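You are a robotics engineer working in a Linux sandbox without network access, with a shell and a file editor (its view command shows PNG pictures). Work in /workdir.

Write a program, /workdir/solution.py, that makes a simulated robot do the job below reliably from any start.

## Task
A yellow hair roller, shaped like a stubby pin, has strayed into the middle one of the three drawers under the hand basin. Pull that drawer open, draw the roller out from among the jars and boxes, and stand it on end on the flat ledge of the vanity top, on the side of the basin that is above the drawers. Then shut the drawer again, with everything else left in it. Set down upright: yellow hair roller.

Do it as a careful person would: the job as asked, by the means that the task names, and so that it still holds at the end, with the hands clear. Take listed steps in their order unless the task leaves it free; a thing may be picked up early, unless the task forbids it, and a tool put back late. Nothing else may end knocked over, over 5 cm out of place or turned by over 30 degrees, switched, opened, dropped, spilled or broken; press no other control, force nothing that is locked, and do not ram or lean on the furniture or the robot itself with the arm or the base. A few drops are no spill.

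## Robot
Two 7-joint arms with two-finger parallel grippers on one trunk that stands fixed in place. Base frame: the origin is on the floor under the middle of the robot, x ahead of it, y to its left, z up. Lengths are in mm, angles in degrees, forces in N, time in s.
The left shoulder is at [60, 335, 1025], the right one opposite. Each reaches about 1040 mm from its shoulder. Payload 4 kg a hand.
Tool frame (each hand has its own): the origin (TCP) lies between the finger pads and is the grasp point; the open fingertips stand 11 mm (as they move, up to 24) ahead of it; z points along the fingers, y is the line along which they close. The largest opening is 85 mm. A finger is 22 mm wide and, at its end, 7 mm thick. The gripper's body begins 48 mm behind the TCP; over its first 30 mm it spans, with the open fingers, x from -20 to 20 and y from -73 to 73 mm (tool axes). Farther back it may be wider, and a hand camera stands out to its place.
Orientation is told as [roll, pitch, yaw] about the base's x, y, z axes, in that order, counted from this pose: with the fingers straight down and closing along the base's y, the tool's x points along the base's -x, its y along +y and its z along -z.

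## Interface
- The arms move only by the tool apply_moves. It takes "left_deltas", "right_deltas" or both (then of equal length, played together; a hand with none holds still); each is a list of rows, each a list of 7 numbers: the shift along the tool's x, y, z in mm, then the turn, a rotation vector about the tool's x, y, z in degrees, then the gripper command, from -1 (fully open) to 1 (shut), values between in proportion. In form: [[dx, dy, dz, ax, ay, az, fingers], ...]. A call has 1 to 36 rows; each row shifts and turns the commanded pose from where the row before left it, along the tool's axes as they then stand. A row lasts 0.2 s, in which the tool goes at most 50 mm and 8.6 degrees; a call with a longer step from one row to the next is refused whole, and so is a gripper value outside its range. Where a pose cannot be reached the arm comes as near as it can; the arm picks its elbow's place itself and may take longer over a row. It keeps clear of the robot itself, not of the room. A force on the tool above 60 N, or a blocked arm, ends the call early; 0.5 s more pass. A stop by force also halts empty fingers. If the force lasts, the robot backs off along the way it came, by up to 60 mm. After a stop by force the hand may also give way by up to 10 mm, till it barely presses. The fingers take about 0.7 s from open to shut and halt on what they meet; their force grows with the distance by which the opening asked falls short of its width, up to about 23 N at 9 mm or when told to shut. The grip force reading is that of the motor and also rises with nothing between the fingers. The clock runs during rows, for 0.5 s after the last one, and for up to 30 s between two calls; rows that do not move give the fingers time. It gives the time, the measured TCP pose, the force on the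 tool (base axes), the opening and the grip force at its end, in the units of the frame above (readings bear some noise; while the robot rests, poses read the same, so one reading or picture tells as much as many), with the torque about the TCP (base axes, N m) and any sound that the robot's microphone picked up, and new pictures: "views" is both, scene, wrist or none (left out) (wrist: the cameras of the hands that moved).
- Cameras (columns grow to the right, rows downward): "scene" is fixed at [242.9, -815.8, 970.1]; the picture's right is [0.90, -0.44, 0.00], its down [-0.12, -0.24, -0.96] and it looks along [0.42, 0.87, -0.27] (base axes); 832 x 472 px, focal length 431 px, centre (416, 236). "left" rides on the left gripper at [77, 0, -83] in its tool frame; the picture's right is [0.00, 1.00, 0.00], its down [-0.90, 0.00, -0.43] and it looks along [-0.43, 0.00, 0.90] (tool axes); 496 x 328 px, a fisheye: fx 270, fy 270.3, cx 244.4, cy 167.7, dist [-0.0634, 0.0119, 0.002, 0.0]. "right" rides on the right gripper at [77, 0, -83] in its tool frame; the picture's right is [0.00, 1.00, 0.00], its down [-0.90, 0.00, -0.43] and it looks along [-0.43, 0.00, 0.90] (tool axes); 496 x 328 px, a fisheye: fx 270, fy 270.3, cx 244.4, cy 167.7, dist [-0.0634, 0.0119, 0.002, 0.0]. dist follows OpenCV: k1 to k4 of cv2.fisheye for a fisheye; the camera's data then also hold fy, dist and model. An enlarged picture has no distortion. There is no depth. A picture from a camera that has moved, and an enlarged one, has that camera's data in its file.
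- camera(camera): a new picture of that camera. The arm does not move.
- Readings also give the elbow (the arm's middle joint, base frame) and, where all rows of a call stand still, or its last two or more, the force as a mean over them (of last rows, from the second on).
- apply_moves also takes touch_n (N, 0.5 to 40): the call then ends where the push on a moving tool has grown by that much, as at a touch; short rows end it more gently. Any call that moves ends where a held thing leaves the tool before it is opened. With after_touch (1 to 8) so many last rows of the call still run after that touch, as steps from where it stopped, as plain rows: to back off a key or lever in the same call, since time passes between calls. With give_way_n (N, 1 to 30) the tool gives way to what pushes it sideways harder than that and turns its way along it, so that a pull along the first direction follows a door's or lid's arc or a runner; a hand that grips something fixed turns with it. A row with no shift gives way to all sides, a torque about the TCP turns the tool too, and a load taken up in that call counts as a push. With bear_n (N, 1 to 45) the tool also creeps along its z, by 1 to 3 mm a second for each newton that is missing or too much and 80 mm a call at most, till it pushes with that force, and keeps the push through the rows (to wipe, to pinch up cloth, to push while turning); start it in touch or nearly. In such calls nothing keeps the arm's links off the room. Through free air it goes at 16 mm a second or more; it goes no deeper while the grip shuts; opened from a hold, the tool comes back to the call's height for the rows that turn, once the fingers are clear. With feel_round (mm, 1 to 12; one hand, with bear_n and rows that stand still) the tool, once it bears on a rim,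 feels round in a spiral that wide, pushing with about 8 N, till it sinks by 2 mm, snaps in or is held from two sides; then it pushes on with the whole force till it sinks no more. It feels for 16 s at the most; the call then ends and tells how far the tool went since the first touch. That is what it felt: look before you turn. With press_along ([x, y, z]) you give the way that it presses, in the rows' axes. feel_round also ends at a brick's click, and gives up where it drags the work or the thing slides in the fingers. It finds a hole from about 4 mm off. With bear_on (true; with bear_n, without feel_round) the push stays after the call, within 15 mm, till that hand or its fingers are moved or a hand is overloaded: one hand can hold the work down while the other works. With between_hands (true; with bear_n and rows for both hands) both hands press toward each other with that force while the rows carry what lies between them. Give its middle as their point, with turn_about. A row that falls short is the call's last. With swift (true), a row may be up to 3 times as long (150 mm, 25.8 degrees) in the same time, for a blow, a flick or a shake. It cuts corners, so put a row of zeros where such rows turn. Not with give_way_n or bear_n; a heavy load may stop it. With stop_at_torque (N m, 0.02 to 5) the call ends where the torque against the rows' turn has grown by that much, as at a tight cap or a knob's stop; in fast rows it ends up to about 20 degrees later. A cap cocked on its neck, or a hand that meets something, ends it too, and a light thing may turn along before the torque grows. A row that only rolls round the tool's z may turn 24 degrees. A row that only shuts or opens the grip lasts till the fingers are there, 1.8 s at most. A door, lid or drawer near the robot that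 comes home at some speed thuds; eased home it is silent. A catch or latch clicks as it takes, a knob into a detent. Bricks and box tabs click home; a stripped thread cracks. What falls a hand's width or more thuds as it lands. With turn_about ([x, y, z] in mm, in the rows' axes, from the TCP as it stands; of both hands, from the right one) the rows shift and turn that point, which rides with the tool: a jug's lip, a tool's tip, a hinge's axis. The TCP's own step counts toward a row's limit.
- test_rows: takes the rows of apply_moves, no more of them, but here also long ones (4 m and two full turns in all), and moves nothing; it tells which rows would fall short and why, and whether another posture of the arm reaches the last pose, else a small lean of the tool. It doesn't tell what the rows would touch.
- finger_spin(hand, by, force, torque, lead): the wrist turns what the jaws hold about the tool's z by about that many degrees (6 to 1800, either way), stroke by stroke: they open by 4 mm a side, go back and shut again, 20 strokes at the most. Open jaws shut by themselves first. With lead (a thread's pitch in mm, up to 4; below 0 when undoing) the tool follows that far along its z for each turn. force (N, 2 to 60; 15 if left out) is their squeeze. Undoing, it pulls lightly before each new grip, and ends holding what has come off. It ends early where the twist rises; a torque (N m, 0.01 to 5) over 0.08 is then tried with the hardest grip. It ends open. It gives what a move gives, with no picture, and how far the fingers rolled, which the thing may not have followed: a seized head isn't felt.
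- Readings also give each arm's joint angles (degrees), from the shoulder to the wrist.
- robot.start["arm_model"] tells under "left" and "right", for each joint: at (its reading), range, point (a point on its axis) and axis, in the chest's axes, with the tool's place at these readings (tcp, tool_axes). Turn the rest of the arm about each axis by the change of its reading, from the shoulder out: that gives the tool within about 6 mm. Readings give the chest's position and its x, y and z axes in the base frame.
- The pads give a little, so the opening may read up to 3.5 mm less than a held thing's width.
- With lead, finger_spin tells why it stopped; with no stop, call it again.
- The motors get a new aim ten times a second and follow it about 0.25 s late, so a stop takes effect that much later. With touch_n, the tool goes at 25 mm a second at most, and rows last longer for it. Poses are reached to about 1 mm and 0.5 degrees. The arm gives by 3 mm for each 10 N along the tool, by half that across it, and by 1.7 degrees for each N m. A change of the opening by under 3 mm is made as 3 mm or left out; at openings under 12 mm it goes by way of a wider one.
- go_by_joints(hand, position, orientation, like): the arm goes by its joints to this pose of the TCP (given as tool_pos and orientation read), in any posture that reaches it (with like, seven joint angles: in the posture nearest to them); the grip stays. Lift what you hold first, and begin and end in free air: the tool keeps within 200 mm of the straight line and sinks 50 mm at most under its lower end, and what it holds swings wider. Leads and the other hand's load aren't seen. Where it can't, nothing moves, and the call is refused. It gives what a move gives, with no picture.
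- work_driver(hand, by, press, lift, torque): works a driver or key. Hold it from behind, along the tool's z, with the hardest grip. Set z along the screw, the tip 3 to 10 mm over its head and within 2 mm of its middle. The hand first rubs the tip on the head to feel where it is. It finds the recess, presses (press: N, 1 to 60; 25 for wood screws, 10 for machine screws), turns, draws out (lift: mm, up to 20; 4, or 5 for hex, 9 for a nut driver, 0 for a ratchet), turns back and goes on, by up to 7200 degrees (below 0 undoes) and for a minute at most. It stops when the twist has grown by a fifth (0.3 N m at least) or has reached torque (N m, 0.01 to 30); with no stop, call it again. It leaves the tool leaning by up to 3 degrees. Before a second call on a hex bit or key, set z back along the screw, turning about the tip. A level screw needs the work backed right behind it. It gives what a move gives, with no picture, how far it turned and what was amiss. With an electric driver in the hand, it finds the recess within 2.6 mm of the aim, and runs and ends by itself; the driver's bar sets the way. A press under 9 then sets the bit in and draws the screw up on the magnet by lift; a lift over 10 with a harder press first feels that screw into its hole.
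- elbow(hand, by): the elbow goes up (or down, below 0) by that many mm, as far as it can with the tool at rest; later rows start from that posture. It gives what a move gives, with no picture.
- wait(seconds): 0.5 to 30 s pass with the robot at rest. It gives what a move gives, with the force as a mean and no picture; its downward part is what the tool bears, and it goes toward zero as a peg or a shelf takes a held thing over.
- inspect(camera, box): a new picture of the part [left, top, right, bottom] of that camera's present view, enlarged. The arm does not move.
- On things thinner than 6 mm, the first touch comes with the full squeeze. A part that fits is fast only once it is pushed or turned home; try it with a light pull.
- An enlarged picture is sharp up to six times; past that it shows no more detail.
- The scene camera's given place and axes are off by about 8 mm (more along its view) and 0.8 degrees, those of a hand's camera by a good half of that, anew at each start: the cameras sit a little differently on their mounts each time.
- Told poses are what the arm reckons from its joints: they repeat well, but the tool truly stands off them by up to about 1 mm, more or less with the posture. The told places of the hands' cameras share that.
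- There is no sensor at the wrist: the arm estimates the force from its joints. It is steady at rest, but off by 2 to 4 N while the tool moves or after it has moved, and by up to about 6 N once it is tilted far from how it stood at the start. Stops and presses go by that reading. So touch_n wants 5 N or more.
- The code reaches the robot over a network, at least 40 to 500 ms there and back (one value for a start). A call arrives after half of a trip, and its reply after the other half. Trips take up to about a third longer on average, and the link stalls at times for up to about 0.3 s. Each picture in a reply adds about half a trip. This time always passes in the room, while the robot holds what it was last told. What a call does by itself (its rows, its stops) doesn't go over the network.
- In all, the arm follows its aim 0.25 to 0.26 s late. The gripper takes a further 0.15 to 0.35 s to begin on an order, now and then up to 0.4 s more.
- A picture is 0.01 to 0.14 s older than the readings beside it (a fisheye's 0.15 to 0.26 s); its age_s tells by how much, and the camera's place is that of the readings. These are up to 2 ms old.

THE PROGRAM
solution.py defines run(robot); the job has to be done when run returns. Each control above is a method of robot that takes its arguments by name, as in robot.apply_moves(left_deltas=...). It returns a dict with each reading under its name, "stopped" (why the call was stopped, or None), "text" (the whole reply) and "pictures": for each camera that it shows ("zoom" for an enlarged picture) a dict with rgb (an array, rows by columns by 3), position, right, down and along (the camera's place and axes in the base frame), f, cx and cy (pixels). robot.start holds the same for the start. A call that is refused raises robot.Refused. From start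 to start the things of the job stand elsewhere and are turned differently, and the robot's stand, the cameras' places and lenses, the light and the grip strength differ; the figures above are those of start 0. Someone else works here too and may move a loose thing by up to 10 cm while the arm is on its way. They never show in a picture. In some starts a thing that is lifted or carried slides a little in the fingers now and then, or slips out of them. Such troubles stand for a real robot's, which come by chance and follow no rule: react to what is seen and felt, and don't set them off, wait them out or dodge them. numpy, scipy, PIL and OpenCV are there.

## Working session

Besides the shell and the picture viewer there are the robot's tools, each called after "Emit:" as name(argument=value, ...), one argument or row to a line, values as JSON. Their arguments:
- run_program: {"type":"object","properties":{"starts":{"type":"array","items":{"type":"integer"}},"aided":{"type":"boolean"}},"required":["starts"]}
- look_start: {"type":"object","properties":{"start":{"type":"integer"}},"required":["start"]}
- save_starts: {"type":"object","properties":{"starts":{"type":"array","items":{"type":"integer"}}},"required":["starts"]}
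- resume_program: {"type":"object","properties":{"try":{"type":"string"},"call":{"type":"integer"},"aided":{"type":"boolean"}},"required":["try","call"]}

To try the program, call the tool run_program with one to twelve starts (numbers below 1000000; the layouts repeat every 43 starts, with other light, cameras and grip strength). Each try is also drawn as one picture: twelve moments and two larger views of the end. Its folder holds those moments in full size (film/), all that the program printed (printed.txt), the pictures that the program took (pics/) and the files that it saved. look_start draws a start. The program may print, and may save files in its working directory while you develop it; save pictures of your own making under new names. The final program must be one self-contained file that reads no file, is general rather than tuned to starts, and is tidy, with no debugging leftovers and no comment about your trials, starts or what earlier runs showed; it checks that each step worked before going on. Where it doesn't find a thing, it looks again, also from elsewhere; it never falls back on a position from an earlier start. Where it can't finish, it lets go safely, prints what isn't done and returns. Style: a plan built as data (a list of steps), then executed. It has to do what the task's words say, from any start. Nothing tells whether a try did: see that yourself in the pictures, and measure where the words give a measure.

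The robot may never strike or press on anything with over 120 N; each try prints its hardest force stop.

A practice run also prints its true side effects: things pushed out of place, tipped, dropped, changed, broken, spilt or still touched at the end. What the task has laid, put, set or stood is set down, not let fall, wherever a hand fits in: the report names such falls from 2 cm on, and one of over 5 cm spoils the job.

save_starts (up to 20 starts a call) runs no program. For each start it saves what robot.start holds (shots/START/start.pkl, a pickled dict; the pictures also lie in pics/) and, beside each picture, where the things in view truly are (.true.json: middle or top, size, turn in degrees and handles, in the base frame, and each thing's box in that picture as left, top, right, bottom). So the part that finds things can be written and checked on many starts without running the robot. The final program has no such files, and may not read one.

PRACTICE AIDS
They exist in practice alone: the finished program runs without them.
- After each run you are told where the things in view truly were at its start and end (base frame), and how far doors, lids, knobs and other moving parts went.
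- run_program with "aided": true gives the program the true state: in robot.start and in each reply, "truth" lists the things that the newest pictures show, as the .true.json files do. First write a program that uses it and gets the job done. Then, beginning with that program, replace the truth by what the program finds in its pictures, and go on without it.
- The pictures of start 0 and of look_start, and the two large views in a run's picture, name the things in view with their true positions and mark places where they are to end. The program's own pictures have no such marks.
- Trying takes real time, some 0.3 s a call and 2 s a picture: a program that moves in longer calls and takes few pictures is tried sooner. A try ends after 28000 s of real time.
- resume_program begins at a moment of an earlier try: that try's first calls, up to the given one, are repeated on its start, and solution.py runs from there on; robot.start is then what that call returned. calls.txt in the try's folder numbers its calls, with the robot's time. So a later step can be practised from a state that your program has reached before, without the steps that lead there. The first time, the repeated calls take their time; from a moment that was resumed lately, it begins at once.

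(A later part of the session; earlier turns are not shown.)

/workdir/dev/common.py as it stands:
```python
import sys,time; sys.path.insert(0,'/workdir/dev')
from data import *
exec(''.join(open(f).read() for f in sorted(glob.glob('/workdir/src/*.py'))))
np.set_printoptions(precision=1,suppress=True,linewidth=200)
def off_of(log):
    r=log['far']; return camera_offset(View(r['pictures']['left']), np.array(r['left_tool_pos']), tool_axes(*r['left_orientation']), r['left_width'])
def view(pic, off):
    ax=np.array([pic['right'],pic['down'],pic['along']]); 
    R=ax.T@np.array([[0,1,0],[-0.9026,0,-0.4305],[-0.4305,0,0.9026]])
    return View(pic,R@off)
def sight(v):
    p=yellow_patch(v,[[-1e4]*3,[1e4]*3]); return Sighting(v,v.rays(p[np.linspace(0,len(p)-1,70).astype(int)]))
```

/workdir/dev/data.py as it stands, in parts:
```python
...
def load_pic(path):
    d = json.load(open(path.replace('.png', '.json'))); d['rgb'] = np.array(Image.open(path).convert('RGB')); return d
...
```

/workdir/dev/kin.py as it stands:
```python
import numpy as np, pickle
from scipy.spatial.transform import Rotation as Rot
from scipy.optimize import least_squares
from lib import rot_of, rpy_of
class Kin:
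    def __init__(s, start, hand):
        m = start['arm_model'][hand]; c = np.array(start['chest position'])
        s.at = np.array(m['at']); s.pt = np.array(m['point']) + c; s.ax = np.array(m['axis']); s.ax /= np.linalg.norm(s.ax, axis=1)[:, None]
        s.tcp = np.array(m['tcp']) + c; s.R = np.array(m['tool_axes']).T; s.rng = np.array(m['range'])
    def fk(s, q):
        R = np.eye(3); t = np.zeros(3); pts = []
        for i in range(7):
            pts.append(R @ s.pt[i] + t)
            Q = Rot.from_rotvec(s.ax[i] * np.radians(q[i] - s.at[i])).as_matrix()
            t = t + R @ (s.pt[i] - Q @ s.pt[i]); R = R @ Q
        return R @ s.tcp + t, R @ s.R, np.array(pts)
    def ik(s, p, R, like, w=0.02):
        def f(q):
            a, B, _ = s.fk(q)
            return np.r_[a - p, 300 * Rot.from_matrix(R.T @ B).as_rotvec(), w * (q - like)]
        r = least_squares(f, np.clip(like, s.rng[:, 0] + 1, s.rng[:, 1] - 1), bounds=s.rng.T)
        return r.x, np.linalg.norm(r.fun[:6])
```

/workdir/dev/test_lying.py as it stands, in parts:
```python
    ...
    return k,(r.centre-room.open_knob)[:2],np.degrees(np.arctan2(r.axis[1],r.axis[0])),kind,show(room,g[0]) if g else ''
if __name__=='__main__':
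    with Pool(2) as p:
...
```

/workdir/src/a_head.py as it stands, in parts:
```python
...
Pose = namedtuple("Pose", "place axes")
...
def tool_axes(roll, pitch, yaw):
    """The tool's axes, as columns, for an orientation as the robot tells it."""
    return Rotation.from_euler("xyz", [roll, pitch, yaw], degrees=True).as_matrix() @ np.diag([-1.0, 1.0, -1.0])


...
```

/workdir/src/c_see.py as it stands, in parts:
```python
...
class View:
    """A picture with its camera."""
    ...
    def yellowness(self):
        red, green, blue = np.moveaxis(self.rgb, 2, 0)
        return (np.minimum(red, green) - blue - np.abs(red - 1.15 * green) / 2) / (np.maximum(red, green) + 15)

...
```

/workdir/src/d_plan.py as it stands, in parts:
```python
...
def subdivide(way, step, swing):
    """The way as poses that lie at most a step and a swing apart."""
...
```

```bash
cd /workdir && grep -v ' test ' runs/017_start11/notes.txt | awk '/STEP find the roller/{f=1} f' | grep -v -E 'find_contents|apply 1 ' | sed 's/F \[[^]]*\]//; s/array//g' | cut -c1-200 | head -120; ls runs/017_start11/pics | grep zoom | grep png | tr '\n' ' '; cat dev/data.py
```

```text
STEP find the roller
    23 apply 7 t 35.2 [579.8, 176.4, 601.0] [0.2, -0.1, -0.3]  w 85.3 J [ 34  71  31  84 130 -39  20] 
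    27 apply 4 t 37.2 [560.8, 46.6, 621.5] [0.4, 0.1, 0.1]  w 85.3 J [ 48  72  36  76 131 -47   2] 
    31 apply 17 t 41.9 [600.6, 46.2, 600.3] [-0.2, 25.5, 89.9]  w 85.3 J [ 31  76  29  78 101 -52 -50] 
   locate_roller ('c[538.7   5.3 318.5] a[  0   0 100]', 'rel', [129.0, -102.0, -52.0], 'misfit 0.22', 3, 'TRUE', ([537.0, 4.0, 318.0], 'tilt', 0, 'yaw', 48.0)) cpu 1.3
STEP grasp the roller
    35 apply 6 t 46.4 [542.8, 47.5, 394.1] [0.3, 30.1, 82.8]  w 85.3 J [ 25 100  20  62  91 -47 -32] 
   hover_over_roller ('hold', 'c[-1.   0.  15.7] a[ 50   0 -87]', 'open 48 cost 2.1', 'clear', ([15.8])) cpu 0.7
   fit c[538.    4.9 318.5] a[  0   0 100] shift [-0.7 -0.3  0. ] misfit 0.14 TRUE ([537.0, 4.0, 318.0], 'tilt', 0, 'yaw', 48.0)
    40 apply 14 t 52.7 [538.5, 11.6, 333.2] [-0.2, 30.0, 82.1]  w 47.2 J [ 27 110  21  48  92 -45 -40] 
    42 apply 3 t 55.4 [536.8, 12.3, 367.7] [0.0, 29.9, 82.5]  w 25.9 J [ 28 104  20  56  91 -45 -37] 
STEP carry it to the ledge
   fit c[535.6   3.1 347.7] a[  0  -1 100] shift [-0.3 -2.3 -5.9] misfit 0.63 TRUE ([536.0, 3.0, 324.0], 'tilt', 1, 'yaw', 60.0)
   look_at_load ('c[535.6   3.1 347.7] a[  0  -1 100]', 'held', 'c[-1.9 -0.  22. ] a[ 51   0 -86]', 'TRUE', ([536.0, 3.0, 324.0], 'tilt', 1, 'yaw', 60.0)) cpu 0.1
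    46 apply 29 t 60.8 [576.5, 18.0, 811.8] [-0.1, 29.2, 127.0]  w 0.0 J [ 46  46  34 103  98 -37 -84] stopped in row 20 (left hand): the held thing left the tool; the commanded pose is now the measur
FAILED
STEP let go
STEP find the roller
    48 apply 23 t 66.2 [580.2, 176.6, 600.5] [-0.1, -0.1, 0.2]  w 0.0 J [ 31  70  25  84 137 -36  16] 
    53 apply 4 t 70.1 [559.3, 48.2, 621.2] [0.2, 0.3, -0.1]  w 85.3 J [ 45  71  30  77 137 -44   0] 
    57 apply 17 t 74.8 [600.9, 46.8, 600.8] [0.1, 25.1, 90.3]  w 85.3 J [ 29  75  25  78 104 -49 -52] 
   locate_roller ('c[563.4  38.  318.7] a[-38  56  74]', 'rel', [153.0, -69.0, -52.0], 'misfit 0.23', 3, 'TRUE', ([562.0, 37.0, 320.0], 'tilt', 42, 'yaw', 93.0)) cpu 1.1
STEP grasp the roller
    88 apply 7 t 85.8 [550.4, 46.8, 401.0] [-5.3, 12.1, 117.4]  w 85.3 J [ 40  94  20  74  84 -18 -68] 
   hover_over_roller ('hold', 'c[-3.   0.  13.8] a[-50   0 -87]', 'open 36 cost 9.3', 'clear', ([3.9])) cpu 3.4
   fit c[562.7  38.  318.9] a[-38  55  74] shift [-0.7  0.   0.3] misfit 0.21 TRUE ([562.0, 37.0, 320.0], 'tilt', 42, 'yaw', 93.0)
    93 apply 14 t 92.1 [561.4, 38.4, 332.7] [-5.2, 12.0, 117.8]  w 35.6 J [ 41 104  23  59  94 -20 -84] 
    95 apply 3 t 94.8 [560.4, 38.7, 367.6] [-5.2, 12.0, 117.9]  w 26.7 J [ 41  99  22  66  92 -19 -80] 
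STEP carry it to the ledge
   fit c[569.4  21.8 371.4] a[-36  50  79] shift [  7.9 -17.5  17.8] misfit 0.71 TRUE ([562.0, 37.0, 355.0], 'tilt', 42, 'yaw', 94.0)
   look_at_load ('c[569.4  21.8 371.4] a[ 36 -50 -79]', 'held', 'c[19.5  0.   0.3] a[43  0 90]', 'TRUE', ([562.0, 37.0, 355.0], 'tilt', 42, 'yaw', 94.0)) cpu 0.1
FAILED
STEP let go
    98 apply 16 t 97.9 [561.1, 38.8, 333.3] [-5.2, 12.0, 117.9]  w 26.7 J [ 41 104  23  59  94 -20 -84] stopped in row 9 (left hand): the force on the tool changed by as much as was asked; the command
    100 apply 5 t 100.7 [549.3, 48.2, 401.7] [-5.3, 12.1, 117.8]  w 52.9 J [ 40  94  18  74  84 -17 -67] 
STEP find the roller
    102 apply 19 t 105.5 [579.5, 177.4, 600.1] [-0.2, 0.2, 0.2]  w 52.9 J [ 32  71  29  84 132 -38  19] 
    107 apply 4 t 109.0 [560.5, 47.2, 620.4] [0.3, 0.1, -0.1]  w 85.3 J [ 47  72  33  77 134 -46   2] 
    111 apply 17 t 113.7 [599.6, 47.2, 601.2] [-0.3, 25.2, 90.0]  w 85.3 J [ 30  75  27  78 102 -50 -50] 
   locate_roller ('c[563.9  39.9 318.1] a[-38  56  74]', 'rel', [154.0, -67.0, -53.0], 'misfit 0.22', 3, 'TRUE', ([563.0, 38.0, 320.0], 'tilt', 42, 'yaw', 93.0)) cpu 1.2
STEP grasp the roller
    136 apply 7 t 123.8 [542.7, 50.7, 400.7] [-10.0, 10.9, 111.2]  w 85.3 J [ 44  94  21  78  68 -17 -50] 
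   hover_over_roller ('hold', 'c[ 1.   0.  15.7] a[-50   0 -87]', 'open 36 cost 5.1', 'clear', ([3.5])) cpu 3.3
   fit c[563.7  39.  319.8] a[-37  55  74] shift [-0.2 -1.   1.7] misfit 0.19 TRUE ([563.0, 38.0, 320.0], 'tilt', 42, 'yaw', 93.0)
    141 apply 14 t 130.2 [558.9, 42.1, 333.7] [-10.5, 11.0, 111.0]  w 35.1 J [ 40 103  17  63  85 -11 -65] 
    143 apply 3 t 132.8 [559.3, 42.6, 368.9] [-10.5, 11.0, 111.0]  w 27.5 J [ 41  98  17  69  80 -12 -59] 
STEP carry it to the ledge
   fit c[565.6  30.1 363.8] a[-38  55  75] shift [ 2.3 -9.9  9.8] misfit 0.66 TRUE ([563.0, 39.0, 355.0], 'tilt', 42, 'yaw', 93.0)
   look_at_load ('c[565.6  30.1 363.8] a[-38  55  75]', 'held', 'c[12.7 -0.   7.8] a[-49   0 -87]', 'TRUE', ([563.0, 39.0, 355.0], 'tilt', 42, 'yaw', 93.0)) cpu 0.1
    147 apply 31 t 138.2 [576.6, 17.3, 787.4] [-20.4, -3.0, 61.9]  w 0.0 J [ 56  50  37  96 127 -28 -52] stopped in row 18 (left hand): the held thing left the tool; the commanded pose is now the meas
FAILED
STEP let go
STEP find the roller
    149 apply 12 t 141.4 [580.7, 177.3, 601.4] [0.0, -0.1, 0.1]  w 0.0 J [ 27  69  18  84 148 -33   8] 
    154 apply 4 t 146.0 [559.8, 47.6, 621.2] [0.0, 0.0, 0.1]  w 85.3 J [ 41  69  22  77 148 -40  -7] 
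    158 apply 17 t 151.5 [600.2, 47.2, 601.2] [0.1, 25.0, 90.1]  w 85.3 J [ 25  73  17  77 112 -43 -54] 
   locate_roller ('c[648.4  22.5 303.8] a[39 92  0]', 'rel', [238.0, -84.0, -67.0], 'misfit 0.32', 3, 'TRUE', ([647.0, 21.0, 303.0], 'tilt', 90, 'yaw', -23.0)) cpu 1.1
STEP grasp the roller
    163 apply 6 t 158.7 [635.8, 43.2, 388.6] [-7.2, 17.6, 86.8]  w 85.3 J [ 28 101  20  50 108 -33 -59] 
   hover_over_roller ('hold', 'c[-5.4 -2.2 17.6] a[-90 -37 -24]', 'open 61 cost 23.4', 'clear', ([1.])) cpu 3.1
   fit c[648.9  22.4 303.8] a[39 92  0] shift [ 0.4 -0.1  0. ] misfit 0.31 TRUE ([647.0, 21.0, 303.0], 'tilt', 90, 'yaw', -23.0)
    168 apply 14 t 165.3 [644.2, 22.1, 322.0] [-7.5, 18.1, 87.2]  w 61.3 J [ 28 115  28  26 112 -37 -76] 
    170 apply 3 t 168.2 [644.8, 21.6, 357.6] [-7.5, 18.1, 87.2]  w 26.7 J [ 28 108  23  37 112 -35 -69] 
STEP carry it to the ledge
   fit c[647.6  22.4 335.4] a[  1 100  -4] shift [ 0.5  0.8 -3.9] misfit 0.34 TRUE ([647.0, 21.0, 337.0], 'tilt', 90, 'yaw', -2.0)
   look_at_load ('c[647.6  22.4 335.4] a[  1 100  -4]', 'held', 'c[-7.8  0.  21. ] a[-96   0 -28]', 'TRUE', ([647.0, 21.0, 337.0], 'tilt', 90, 'yaw', -2.0)) cpu 0.1
    174 apply 33 t 171.8 [574.8, 16.0, 535.4] [-9.4, 16.6, 85.7]  w 0.0 J [ 31  77  10  83 101 -21 -42] stopped in row 10 (left hand): the held thing left the tool; the commanded pose is now the measu
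FAILED
STEP let go
STEP find the roller
    176 apply 16 t 176.1 [580.2, 177.3, 601.2] [0.0, -0.1, 0.0]  w 0.0 J [ 28  69  20  84 145 -34  10] 
    181 apply 4 t 180.1 [559.6, 47.1, 620.3] [0.3, 0.0, 0.0]  w 84.8 J [ 43  70  25  77 143 -42  -4] 
    185 apply 17 t 184.9 [601.2, 46.5, 601.9] [0.3, 25.3, 89.9]  w 84.8 J [ 26  74  20  77 110 -46 -54] 
   locate_roller ('c[641.6  12.7 303.8] a[  0 100   0]', 'rel', [232.0, -94.0, -67.0], 'misfit 0.32', 3, 'TRUE', ([640.0, 11.0, 303.0], 'tilt', 90, 'yaw', 180.0)) cpu 1.3
STEP grasp the roller
    190 apply 6 t 192.3 [632.7, 58.2, 381.3] [-0.1, 30.2, 101.3]  w 84.8 J [ 18 104  14  49  98 -38 -52] 
   hover_over_roller ('hold', 'c[ 1.7  0.4 20. ] a[-85 -19 -49]', 'open 55 cost 14.9', 'clear', ([4.])) cpu 3.3
   fit c[643.2  11.8 303.8] a[  0 100   0] shift [ 1.6 -0.9  0. ] misfit 0.35 TRUE ([640.0, 11.0, 303.0], 'tilt', 90, 'yaw', 180.0)
    195 apply 14 t 198.6 [641.5, 24.0, 320.8] [0.1, 29.8, 101.0]  w 54.8 J [ 20 117  22  24 103 -41 -72] 
    197 apply 3 t 201.5 [641.4, 23.4, 354.7] [0.1, 29.8, 101.1]  w 25.9 J [ 22 110  19  36 100 -40 -65] 
STEP carry it to the ledge
   fit c[643.   15.4 372. ] a[-19  98   5] shift [-0.6  3.3 33.8] misfit 0.75 TRUE ([644.0, 11.0, 337.0], 'tilt', 90, 'yaw', -168.0)
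   look_at_load ('c[643.   15.4 372. ] a[-19  98   5]', 'held', 'c[ 15.6  -0.  -11. ] a[-84   0 -54]', 'TRUE', ([644.0, 11.0, 337.0], 'tilt', 90, 'yaw', -168.0)) cpu 0.1
    201 apply 33 t 209.8 [820.2, -18.0, 852.6] [-0.6, -57.4, 0.7]  w 25.7 J [44 62 19 70 82 18 64] 
STEP set it down
   fit c[804.4 -21.1 839.6] a[ -1   0 100] shift [ 1.6  0.  -3.3] misfit 0.71 TRUE ([842.0, -21.0, 831.0], 'tilt', 1, 'yaw', 113.0)
   look_at_load ('c[804.4 -21.1 839.6] a[ -1   0 100]', 'held', 'c[17.6 -0.  -7.8] a[-84   0 -54]', 'TRUE', ([842.0, -21.0, 831.0], 'tilt', 1, 'yaw', 113.0)) cpu 0.1
    205 apply 15 t 214.4 [820.3, -22.1, 828.5] [0.0, -57.8, 0.2]  w 25.7 J [45 66 21 69 85 18 59] stopped in row 12 (left hand): the force on the tool changed by as much as was asked; the commanded po
   fit c[813.5 -22.1 815. ] a[  2   0 100] shift [ 9.2  0.  -2.8] misfit 0.68 TRUE ([843.0, -22.0, 809.0], 'tilt', 1, 'yaw', 113.0)
   look_at_load ('c[813.5 -22.1 815. ] a[  2   0 100]', 'held', 'c[15.1 -0.   1.4] a[-86   0 -52]', 'TRUE', ([843.0, -22.0, 809.0], 'tilt', 1, 'yaw', 113.0)) cpu 0.1
    208 apply 7 t 216.3 [820.7, -21.1, 828.5] [0.0, -57.6, -0.2]  w 25.7 J [45 65 21 69 86 17 58] stopped in row 4 (left hand): the force on the tool changed by as much as was asked; the commanded pos
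   fit c[815.9 -21.1 814.5] a[  4   0 100] shift [ 2.  -0.  -0.6] misfit 0.67 TRUE ([843.0, -21.0, 809.0], 'tilt', 1, 'yaw', 112.0)
   look_at_load ('c[815.9 -21.1 814.5] a[  4   0 100]', 'held', 'c[14.4 -0.   3.4] a[-87   0 -50]', 'TRUE', ([843.0, -21.0, 809.0], 'tilt', 1, 'yaw', 112.0)) cpu 0.1
    211 apply 6 t 218.1 [820.7, -21.5, 828.4] [-0.1, -57.6, -0.2]  w 25.9 J [45 65 21 69 85 17 58] stopped in row 3 (left hand): the force on the tool changed by as much as was asked; the commanded po
   fit c[822.4 -21.5 812.9] a[  8   0 100] shift [ 6.5 -0.  -1.5] misfit 0.64 TRUE ([843.0, -21.0, 809.0], 'tilt', 1, 'yaw', 112.0)
   look_at_load ('c[822.4 -21.5 812.9] a[  8   0 100]', 'held', 'c[12.2 -0.   9.7] a[-88   0 -47]', 'TRUE', ([843.0, -21.0, 809.0], 'tilt', 1, 'yaw', 112.0)) cpu 0.1
    215 apply 5 t 221.8 [761.1, -21.5, 865.8] [0.0, -57.5, -0.2]  w 52.1 J [52 58 25 82 93 17 48] 
STEP check that it stands
    217 apply 27 t 228.2 [758.2, 6.7, 930.7] [0.1, 34.9, 150.3]  w 52.1 J [ 16  48 -15  67  13  32  -2] 
    222 apply 3 t 232.0 [697.8, 88.1, 900.0] [-0.2, 54.9, 149.7]  w 84.8 J [  6  41 -13 108  16 -22   0] 
   locate_roller ('c[842.6 -20.1 808.5] a[  0   0 100]', 'rel', [433.0, -127.0, 438.0], 'misfit 0.20', 2, 'TRUE', ([842.0, -21.0, 808.0], 'tilt', 0, 'yaw', 112.0)) cpu 0.8
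FAILED
STEP let go
STEP grasp the roller
    226 apply 5 t 235.6 [804.5, 18.6, 873.5] [0.2, 44.9, 135.3]  w 84.8 J [ -4  63 -44  66  33  21  12] 
   hover_over_roller ('hold', 'c[-7.1  0.  15.1] a[ 71   0 -71]', 'open 48 cost 3.0', 'clear', ([19.5])) cpu 0.5
   fit c[842.8 -20.2 808.5] a[  0   0 100] shift [ 0.2 -0.1  0. ] misfit 0.16 TRUE ([842.0, -21.0, 808.0], 'tilt', 0, 'yaw', 112.0)
    231 apply 14 t 241.6 [837.8, -17.6, 823.8] [-0.1, 45.2, 134.9]  w 48.1 J [  2  72 -43  55  33  23  15] 
    233 apply 3 t 244.7 [838.3, -17.9, 859.1] [0.4, 44.8, 135.3]  w 25.9 J [  2  69 -44  53  32  27  15] 
STEP carry it to the ledge
   fit c[842.3 -22.  842.1] a[ -1   2 100] shift [ 0.1 -0.1 -1.3] misfit 0.21 TRUE ([842.0, -22.0, 843.0], 'tilt', 0, 'yaw', 112.0)
   look_at_load ('c[842.3 -22.  842.1] a[ -1   2 100]', 'held', 'c[-7.9  0.  16.1] a[ 69   0 -72]', 'TRUE', ([842.0, -22.0, 843.0], 'tilt', 0, 'yaw', 112.0)) cpu 0.1
    237 apply 2 t 247.2 [798.7, -17.1, 860.3] [-0.4, 44.2, 134.7]  w 25.9 J [  2  64 -40  65  32  20   9] 
STEP set it down
   fit c[803.9 -22.2 843.7] a[ -3   2 100] shift [ 1.2 -1.2  0.5] misfit 0.23 TRUE ([802.0, -21.0, 845.0], 'tilt', 1, 'yaw', 112.0)
   look_at_load ('c[803.9 -22.2 843.7] a[ -3   2 100]', 'held', 'c[-6.4  0.  16.9] a[ 67   0 -74]', 'TRUE', ([802.0, -21.0, 845.0], 'tilt', 1, 'yaw', 112.0)) cpu 0.1
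    240 apply 16 t 251.5 [799.5, -16.7, 824.5] [-0.4, 44.2, 134.7]  w 25.9 J [  2  66 -38  65  33  16   9] stopped in row 16 (left hand): the force on the tool changed by as much as was asked; the com
   fit c[804.7 -21.8 807.5] a[ -4   3 100] shift [ 0.  -0.  -0.4] misfit 0.23 TRUE ([803.0, -21.0, 809.0], 'tilt', 1, 'yaw', 112.0)
   look_at_load ('c[804.7 -21.8 807.5] a[ -4   3 100]', 'held', 'c[-6.6  0.  17.2] a[ 66   0 -75]', 'TRUE', ([803.0, -21.0, 809.0], 'tilt', 1, 'yaw', 112.0)) cpu 0.1
    244 apply 5 t 255.8 [763.6, 17.9, 874.2] [-0.5, 44.2, 134.7]  w 52.1 J [ -3  58 -39  76  32  15   8] 
008_zoom.png 012_zoom.png 024_zoom.png 030_zoom.png 034_zoom.png 039_zoom.png 045_zoom.png 052_zoom.png 061_zoom.png 065_zoom.png 070_zoom.png 104_zoom.png 111_zoom.png 121_zoom.png 125_zoom.png 130_zoom.png 157_zoom.png 164_zoom.png 173_zoom.png 177_zoom.png 182_zoom.png 189_zoom.png 195_zoom.png 204_zoom.png 208_zoom.png 212_zoom.png 219_zoom.png 226_zoom.png 232_zoom.png 235_zoom.png 238_zoom.png 241_zoom.png 249_zoom.png 253_zoom.png 259_zoom.png 265_zoom.png 270_zoom.png 273_zoom.png 280_zoom.png 285_zoom.png 293_zoom.png 296_zoom.png 308_zoom.png import pickle, json, glob, numpy as np
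from PIL import Image
def load_pic(path):
    d = json.load(open(path.replace('.png', '.json'))); d['rgb'] = np.array(Image.open(path).convert('RGB')); return d
def log_of(run): return dict(pickle.load(open(f'/workdir/runs/{run}/log.pkl', 'rb')))
def truth(r, name): 
    t = [t for t in r['truth'] if name in t['name']]
    return t[0] if t else None
```

```bash
cd /workdir && cat > dev/t1.py <<'E'
from common import *
from PIL import Image
tiles=[]
for n in ('045','111','164','195','226','232','265','270'):
    p=load_pic(f'/workdir/runs/017_start11/pics/{n}_zoom.png'); v=View(p)
    y=v.yellowness()
    a=cv2.resize(p['rgb'],(360,360)); b=cv2.resize(cv2.applyColorMap(np.clip(y*400,0,255).astype(np.uint8),cv2.COLORMAP_JET)[...,::-1],(360,360))
    tiles.append(np.vstack([a,b])); print(n,p['rgb'].shape,p['f'])
Image.fromarray(np.vstack([np.hstack(tiles[:4]),np.hstack(tiles[4:])])).save('/workdir/dev/out.png')
E
cd dev && python3 t1.py
```

```text
045 (496, 496, 3) 1559.1
111 (496, 496, 3) 596.1
164 (496, 496, 3) 593.3
195 (496, 496, 3) 635.6
226 (496, 496, 3) 619.9
232 (496, 496, 3) 686.3
265 (496, 496, 3) 1135.0
270 (496, 496, 3) 1135.0
```

View /workdir/dev/out.png

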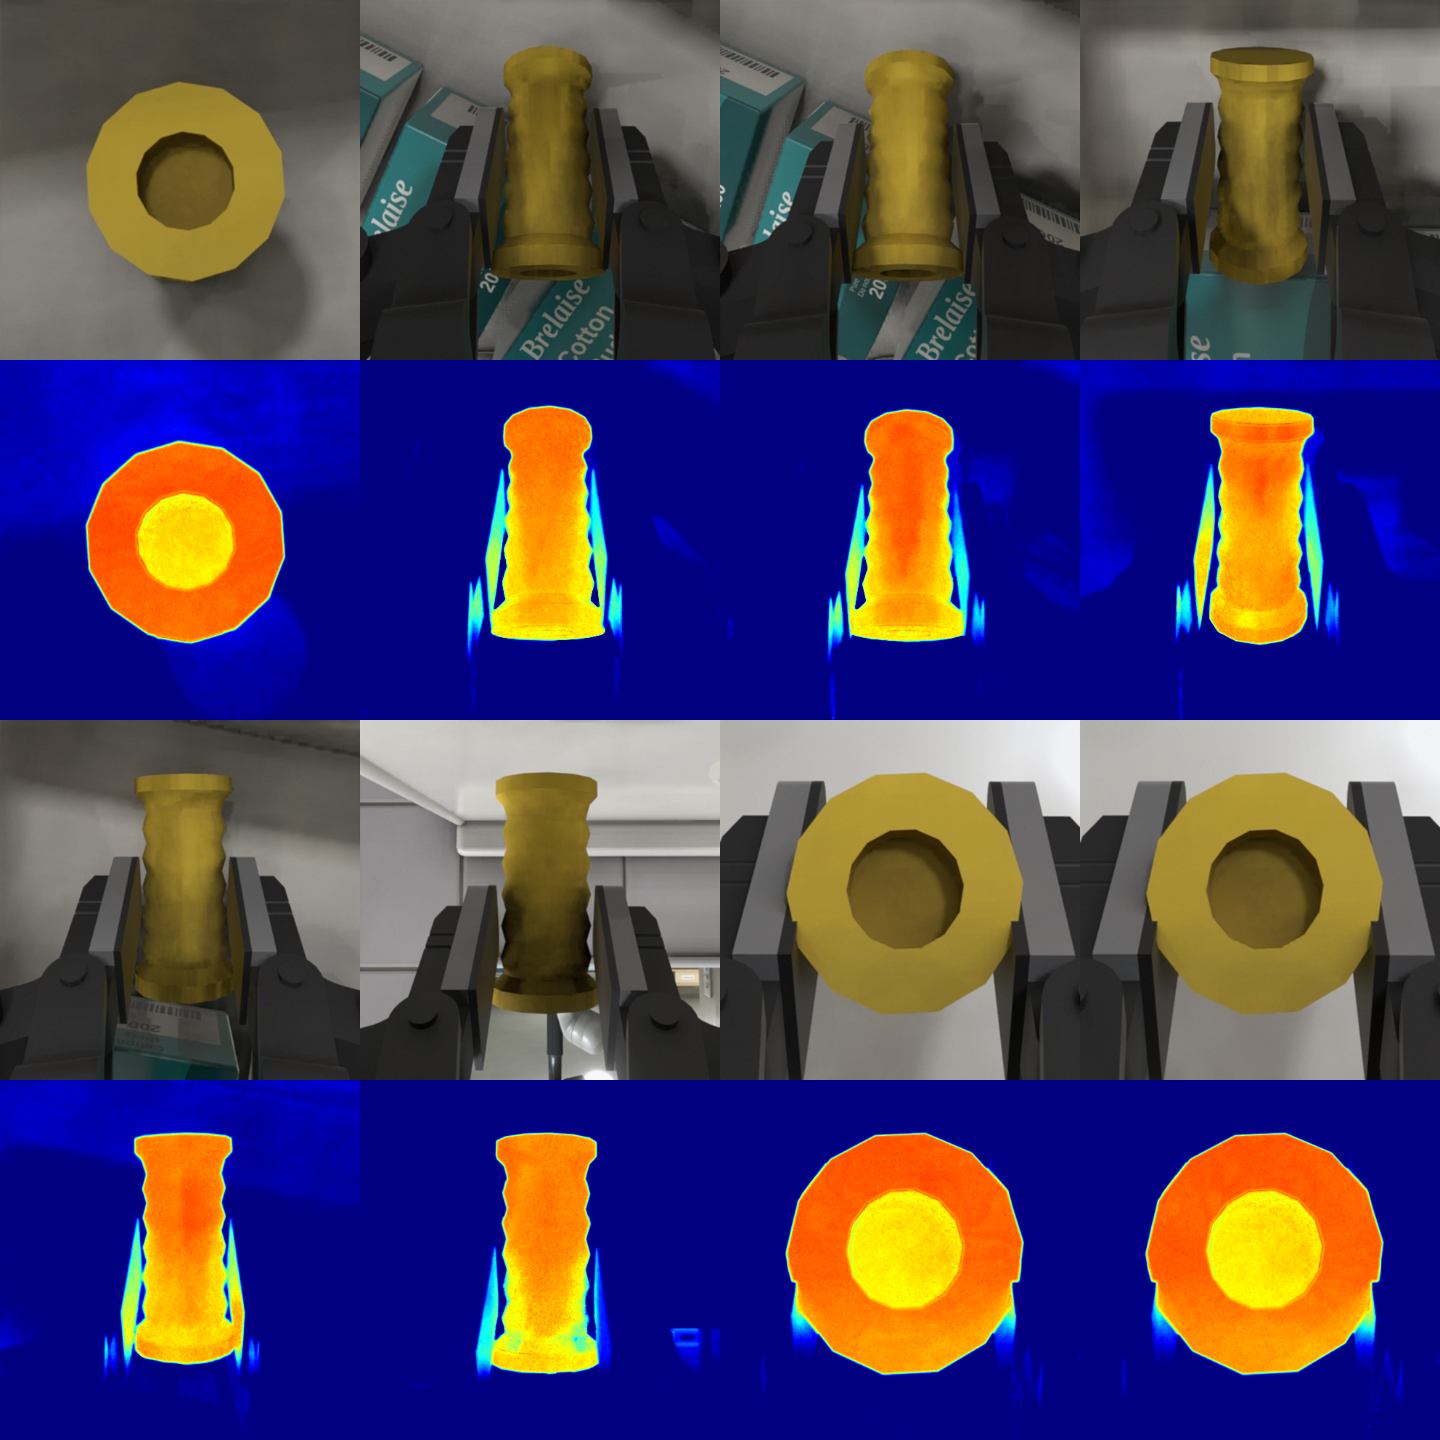

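```bash
cd /workdir && cat > dev/follow.py <<'E'
from common import *
from kin import Kin
K=Kin(pickle.load(open('/workdir/shots/14/start.pkl','rb')),'left')
def jac(q):
    R=np.eye(3); t=np.zeros(3); P=[];A=[]
    for i in range(7):
        P.append(R@K.pt[i]+t); A.append(R@K.ax[i])
        Q=Rotation.from_rotvec(K.ax[i]*np.radians(q[i]-K.at[i])).as_matrix()
        t=t+R@(K.pt[i]-Q@K.pt[i]); R=R@Q
    p=R@K.tcp+t; P=np.array(P);A=np.array(A)
    return p,R@K.R,np.vstack([np.cross(A,p-P).T/1000,A.T]),P
def follow(q,way,w=np.ones(7),null=0.0,q0=None,step=10,swing=2):
    q=np.array(q,float); p,R,J,_=jac(q); out=[]
    for pose in subdivide([Pose(p,R),*way],step,swing)[1:]:
        for it in range(3):
            p,R,J,_=jac(q)
            e=np.r_[(pose.place-p)/1000,Rotation.from_matrix(pose.axes@R.T).as_rotvec()]
            Jw=J*w; pinv=w[:,None]*Jw.T@np.linalg.inv(Jw@Jw.T+1e-5*np.eye(6))
            dq=np.degrees(pinv@e)
            if null and it==0: dq+=(np.eye(7)-pinv@J)@(null*(q0-q))
            q=q+dq
        out.append(q)
    return np.array(out)
def P(p,o): return Pose(np.array(p,float),tool_axes(*o))
if __name__=='__main__':
    cases=[([26,46,-33,124,97,41,41],P([560,104,561],[0,-35,0]),[19,79,-21,106,139,50,23]),
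    ([19,79,-21,106,139,50,23],P([688,105,427],[0,-22,0]),[40,98,35,61,99,-18,27]),
    ([28,80,-22,109,134,55,17],P([634,61,426],[0,-22,0]),[25,93,-9,67,94,17,65]),
    ([22,79,-20,94,128,41,33],P([738,56,427],[0,-22,0]),[17,104,-32,36,73,33,116]),
    ([27,80,-27,127,135,55,8],P([580,176,601],[0,0,0]),[34,71,31,84,130,-39,20]),
    ([32,79,-30,121,127,53,12],P([529,130,600],[0,0,0]),[-1,76,-42,89,68,44,108]),
    ([14,76,-44,79,62,50,103],P([549,0,601],[0,25,90]),[0,79,-40,84,41,21,44]),
    ([0,79,-40,84,41,21,44],P([496,-13,392],[0,30,90]),[2,105,-36,71,48,6,50]),
    ([41,107,35,55,72,-9,48],P([547,106,370],[0,-32,0]),[73,116,50,84,24,-28,60]),
    ([28,102,-8,60,118,22,41],P([368,59,372],[0,-30,0]),[37,107,-22,97,144,62,5])]
    for q,p,r in cases: print(np.round(follow(q,[p])[-1]).astype(int),r)
E
cd dev && python3 follow.py
```

```text
[ 19  79 -22 106 139  51  23] [19, 79, -21, 106, 139, 50, 23]
[ 18  95 -11  59  77  17  91] [40, 98, 35, 61, 99, -18, 27]
[25 93 -9 67 92 18 68] [25, 93, -9, 67, 94, 17, 65]
[ 17 104 -32  36  72  33 117] [17, 104, -32, 36, 73, 33, 116]
[ 36  72  34  84 126 -41  23] [34, 71, 31, 84, 130, -39, 20]
[  3  72 -34  90  60  38 112] [-1, 76, -42, 89, 68, 44, 108]
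[  0  79 -39  84  41  21  44] [0, 79, -40, 84, 41, 21, 44]
[  2 106 -36  71  48   7  50] [2, 105, -36, 71, 48, 6, 50]
[ 73 117  50  84  25 -28  60] [73, 116, 50, 84, 24, -28, 60]
[ 38 107 -23  96 141  62   5] [37, 107, -22, 97, 144, 62, 5]
```

```bash
cd /workdir/dev && cat > t2.py <<'E'
from follow import *
for q in ([73,116,50,84,24,-28,60],[77,113,42,92,16,-30,71],[76,109,28,99,-6,-33,98],[37,107,-22,97,144,62,5],[35,98,-25,106,137,56,8],[46,107,-23,91,136,61,3],[73,44,32,126,60,-3,68]):
    p,R,J,Pt=jac(np.array(q,float)); print(p,'elbow',Pt[3],'wrist',Pt[5])
E
python3 t2.py; grep -E 'leant|blocked' /workdir/runs/017_start6/notes.txt | sed 's/.*stopped//' | cut -c1-400 | head; ls /workdir/runs/017_start6 /workdir/runs/017_start6/film
```

```text
[552.2  96.8 376.1] elbow [177.4 -27.3 835.8] wrist [384.6  99.7 636.2]
[486.1  99.7 374. ] elbow [153.7 -44.1 856.3] wrist [330.6 102.5 641.6]
[418.1 110.4 369.8] elbow [162.  -53.5 884.8] wrist [264.8 113.  638.6]
[369.4  57.1 372.5] elbow [385.5  92.2 903.9] wrist [215.4  66.8 640.7]
[342.1  58.3 424.8] elbow [405.2  95.8 968.7] wrist [227.4  57.5 712.3]
[355.3  10.8 369.8] elbow [344.4  44.2 904. ] wrist [189.9  19.1 631.3]
[413.6  58.6 758.5] elbow [ 152.3   50.1 1324.9] wrist [ 284.4   60.  1039.7]
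 in row 12 (left hand): the arm was blocked (hand on something outside); the commanded pose is now the measured one
 in row 7 (left hand): the arm was blocked (hand on something outside); the commanded pose is now the measured one the left forearm leant on something, up to 15 N
 in row 3 (left hand): the arm was blocked (hand on something outside); the commanded pose is now the measured one the left forearm leant on something, up to 19 N
    53 apply 4 t 67.3 [420.7, 106.1, 371.3] [-1.2, -29.9, 0.3] F [7.4, 0.0, 0.1] w 31.3 J [ 76 109  28  99  -6 -33  98]  the left forearm leant on something, up to 27 N
 in row 3 (left hand): the arm was blocked (hand on something outside); the commanded pose is now the measured one the left forearm leant on something, up to 16 N
/workdir/runs/017_start6:
calls.txt
film
film.png
notes.txt
pics
printed.txt
solution.py

/workdir/runs/017_start6/film:
00_0s.png
01_14s.png
02_32s.png
03_44s.png
04_56s.png
05_67s.png
06_84s.png
07_100s.png
08_113s.png
09_132s.png
10_161s.png
11_178s.png
```

```bash
cd /workdir/dev && cat > t3.py <<'E'
from follow import *
STANDS=[(698,107),(648,57),(748,57),(698,57),(648,7),(698,7),(648,107),(748,107),(748,7),(700,160)]
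def rep(name,Q):
    el=np.array([jac(q)[3][3] for q in Q[::3]])
    print('   %-8s'%name,np.round(Q[-1]).astype(int),'j6min %.0f j3max %.0f elbow xmin %.0f'%(np.abs(Q[:,5]).min(),Q[:,2].max(),el[:,0].min())); return Q[-1]
def before(k):
    far=P([max(k[0]-145,350),k[1],k[2]+190],[0,np.interp(k[0],[450,600],[-20,-35]),0])
    return far,P(k+[-12,0,55],[0,np.interp(k[0],[360,460],[-22,-38]),0])
for s in STANDS:
    k=np.r_[s,371.]; o=k-288*X; print(s)
    q=[26,46,-33,124,97,41,41]; pitch=np.interp(o[0],[360,410],[-30,-37])
    q=rep('to knob',follow(q,[*before(k),P(k,[0,pitch,0])]))
    q=rep('pull',follow(q,[P(o,[0,pitch,0]),*before(o)[::-1]]))
    for pl,ori in [([150,-60,250],[0,0,0]),([170,70,230],[0,0,0]),([190,-60,230],[0,25,90])]:
        q=rep('look',follow(q,[P(o+pl,ori)]))
    q=rep('grasp',follow(q,[P(o+[125,-70,20],[0,30,90]),P(o+[125,-105,-38],[0,30,90])]))
    q=[26,46,-33,124,97,41,41]
    q=rep('push',follow(q,[*before(o),P(o,[0,pitch,0]),P(k,[0,pitch,0]),*before(k)[::-1]]))
E
python3 t3.py
```

```text
(698, 107)
   to knob  [ 19 106 -13  57 135  28  36] j6min 28 j3max -13 elbow xmin 339
   pull     [ 21  84 -35 127 133  63  15] j6min 30 j3max -14 elbow xmin 413
   look     [  8  78 -45  75  61  52 112] j6min 32 j3max -30 elbow xmin 444
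   look     [ -6  77 -43  82  65  47 120] j6min 47 j3max -43 elbow xmin 467
   look     [ -5  82 -42  76  36  29  56] j6min 29 j3max -42 elbow xmin 467
   grasp    [  0 117 -47  52  42  19  70] j6min 15 j3max -39 elbow xmin 445
   push     [ 23  78 -15 108 141  47  15] j6min 25 j3max -6 elbow xmin 338
(648, 57)
   to knob  [ 26 103 -12  59 117  24  46] j6min 24 j3max -12 elbow xmin 339
   pull     [ 29  80 -33 120 126  56  16] j6min 26 j3max -13 elbow xmin 390
   look     [ 14  77 -45  79  63  51 103] j6min 35 j3max -31 elbow xmin 426
   look     [  0  76 -42  89  68  44 107] j6min 44 j3max -42 elbow xmin 460
   look     [  1  79 -40  83  42  22  43] j6min 22 j3max -39 elbow xmin 467
   grasp    [  6 115 -42  58  50  10  52] j6min 4 j3max -34 elbow xmin 450
   push     [ 32  79 -18 109 134  52  13] j6min 21 j3max -6 elbow xmin 338
(748, 57)
   to knob  [ 24 111 -15  35 103  23  71] j6min 23 j3max -14 elbow xmin 339
   pull     [ 30  81 -33 121 126  58  15] j6min 23 j3max -12 elbow xmin 403
   look     [ 14  84 -48  55  58  61 122] j6min 34 j3max -30 elbow xmin 425
   look     [  0  82 -46  66  61  55 127] j6min 55 j3max -46 elbow xmin 468
   look     [  1  87 -46  59  35  39  59] j6min 39 j3max -46 elbow xmin 476
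   grasp    [ 11 121 -57  29  35  32  79] j6min 26 j3max -45 elbow xmin 431
   push     [ 28  78 -13  95 130  37  25] j6min 20 j3max -4 elbow xmin 338
(698, 57)
   to knob  [ 25 107 -13  50 122  27  45] j6min 27 j3max -13 elbow xmin 339
   pull     [ 28  81 -35 120 125  58  17] j6min 29 j3max -14 elbow xmin 389
   look     [ 13  80 -48  68  61  56 112] j6min 36 j3max -32 elbow xmin 430
   look     [ -1  79 -45  78  65  50 117] j6min 50 j3max -45 elbow xmin 467
   look     [  0  83 -44  72  39  31  50] j6min 31 j3max -44 elbow xmin 472
   grasp    [  6 119 -51  46  45  21  66] j6min 16 j3max -41 elbow xmin 441
   push     [ 29  78 -16 102 132  45  20] j6min 24 j3max -7 elbow xmin 338
(648, 7)
   to knob  [ 29 105 -17  51 105  27  60] j6min 27 j3max -16 elbow xmin 339
   pull     [ 36  79 -33 113 117  51  20] j6min 28 j3max -16 elbow xmin 362
   look     [ 19  80 -48  71  62  56 103] j6min 38 j3max -32 elbow xmin 401
   look     [  4  78 -44  84  68  48 105] j6min 48 j3max -44 elbow xmin 456
   look     [  6  81 -42  78  44  24  37] j6min 24 j3max -42 elbow xmin 470
   grasp    [ 12 117 -46  52  52  13  49] j6min 6 j3max -35 elbow xmin 441
   push     [ 38  78 -18 102 125  48  18] j6min 25 j3max -10 elbow xmin 338
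(698, 7)
   to knob  [ 29 110 -17  41 109  28  59] j6min 28 j3max -16 elbow xmin 339
   pull     [ 36  79 -33 113 117  52  20] j6min 29 j3max -15 elbow xmin 360
   look     [ 19  83 -49  59  60  60 113] j6min 38 j3max -32 elbow xmin 402
   look     [  4  81 -47  73  64  53 115] j6min 53 j3max -47 elbow xmin 460
   look     [  5  85 -46  67  41  33  47] j6min 33 j3max -45 elbow xmin 474
   grasp    [ 13 120 -55  38  44  24  64] j6min 18 j3max -43 elbow xmin 432
   push     [ 34  78 -17  96 123  43  26] j6min 26 j3max -11 elbow xmin 338
(648, 107)
   to knob  [ 21 102 -11  65 131  25  35] j6min 25 j3max -11 elbow xmin 339
   pull     [ 23  82 -32 127 133  61  13] j6min 27 j3max -12 elbow xmin 412
   look     [ 10  74 -41  86  62  46 104] j6min 29 j3max -27 elbow xmin 432
   look     [ -5  73 -38  93  67  39 111] j6min 39 j3max -38 elbow xmin 459
   look     [ -4  78 -37  87  37  20  51] j6min 20 j3max -36 elbow xmin 460
   grasp    [  0 114 -38  63  45   8  60] j6min 4 j3max -32 elbow xmin 453
   push     [ 25  79 -18 114 142  56  10] j6min 22 j3max -6 elbow xmin 338
(748, 107)
   to knob  [ 20 109 -10  44 117  20  53] j6min 20 j3max -10 elbow xmin 339
   pull     [ 21  85 -35 127 133  65  15] j6min 21 j3max -10 elbow xmin 428
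   look     [  8  81 -47  63  59  58 122] j6min 33 j3max -30 elbow xmin 446
   look     [ -6  81 -46  70  62  53 129] j6min 53 j3max -46 elbow xmin 473
   look     [ -4  86 -46  63  34  38  62] j6min 38 j3max -45 elbow xmin 472
   grasp    [  3 120 -54  37  36  30  80] j6min 25 j3max -45 elbow xmin 437
   push     [ 22  77 -12 100 139  39  20] j6min 14 j3max 3 elbow xmin 338
(748, 7)
   to knob  [ 28 117 -25  21  92  27  90] j6min 27 j3max -17 elbow xmin 339
   pull     [ 38  78 -31 113 118  51  17] j6min 27 j3max -13 elbow xmin 371
   look     [ 21  86 -49  45  56  65 123] j6min 36 j3max -29 elbow xmin 392
   look     [  5  84 -47  60  60  58 126] j6min 58 j3max -47 elbow xmin 458
   look     [  7  89 -48  53  36  42  56] j6min 42 j3max -47 elbow xmin 477
   grasp    [ 21 124 -62  15  33  38  81] j6min 28 j3max -47 elbow xmin 416
   push     [ 31  79 -16  88 119  38  35] j6min 26 j3max -12 elbow xmin 338
(700, 160)
   to knob  [ 13 105 -13  62 146  30  30] j6min 30 j3max -13 elbow xmin 339
   pull     [ 13  86 -33 133 141  68  15] j6min 32 j3max -14 elbow xmin 430
   look     [  3  75 -41  81  59  47 116] j6min 25 j3max -24 elbow xmin 440
   look     [-11  75 -39  85  62  43 125] j6min 43 j3max -39 elbow xmin 459
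   look     [-10  80 -39  78  30  28  65] j6min 28 j3max -38 elbow xmin 458
   grasp    [ -7 116 -43  56  36  18  78] j6min 15 j3max -37 elbow xmin 444
   push     [ 17  78 -14 112 150  50  12] j6min 27 j3max -6 elbow xmin 338
```

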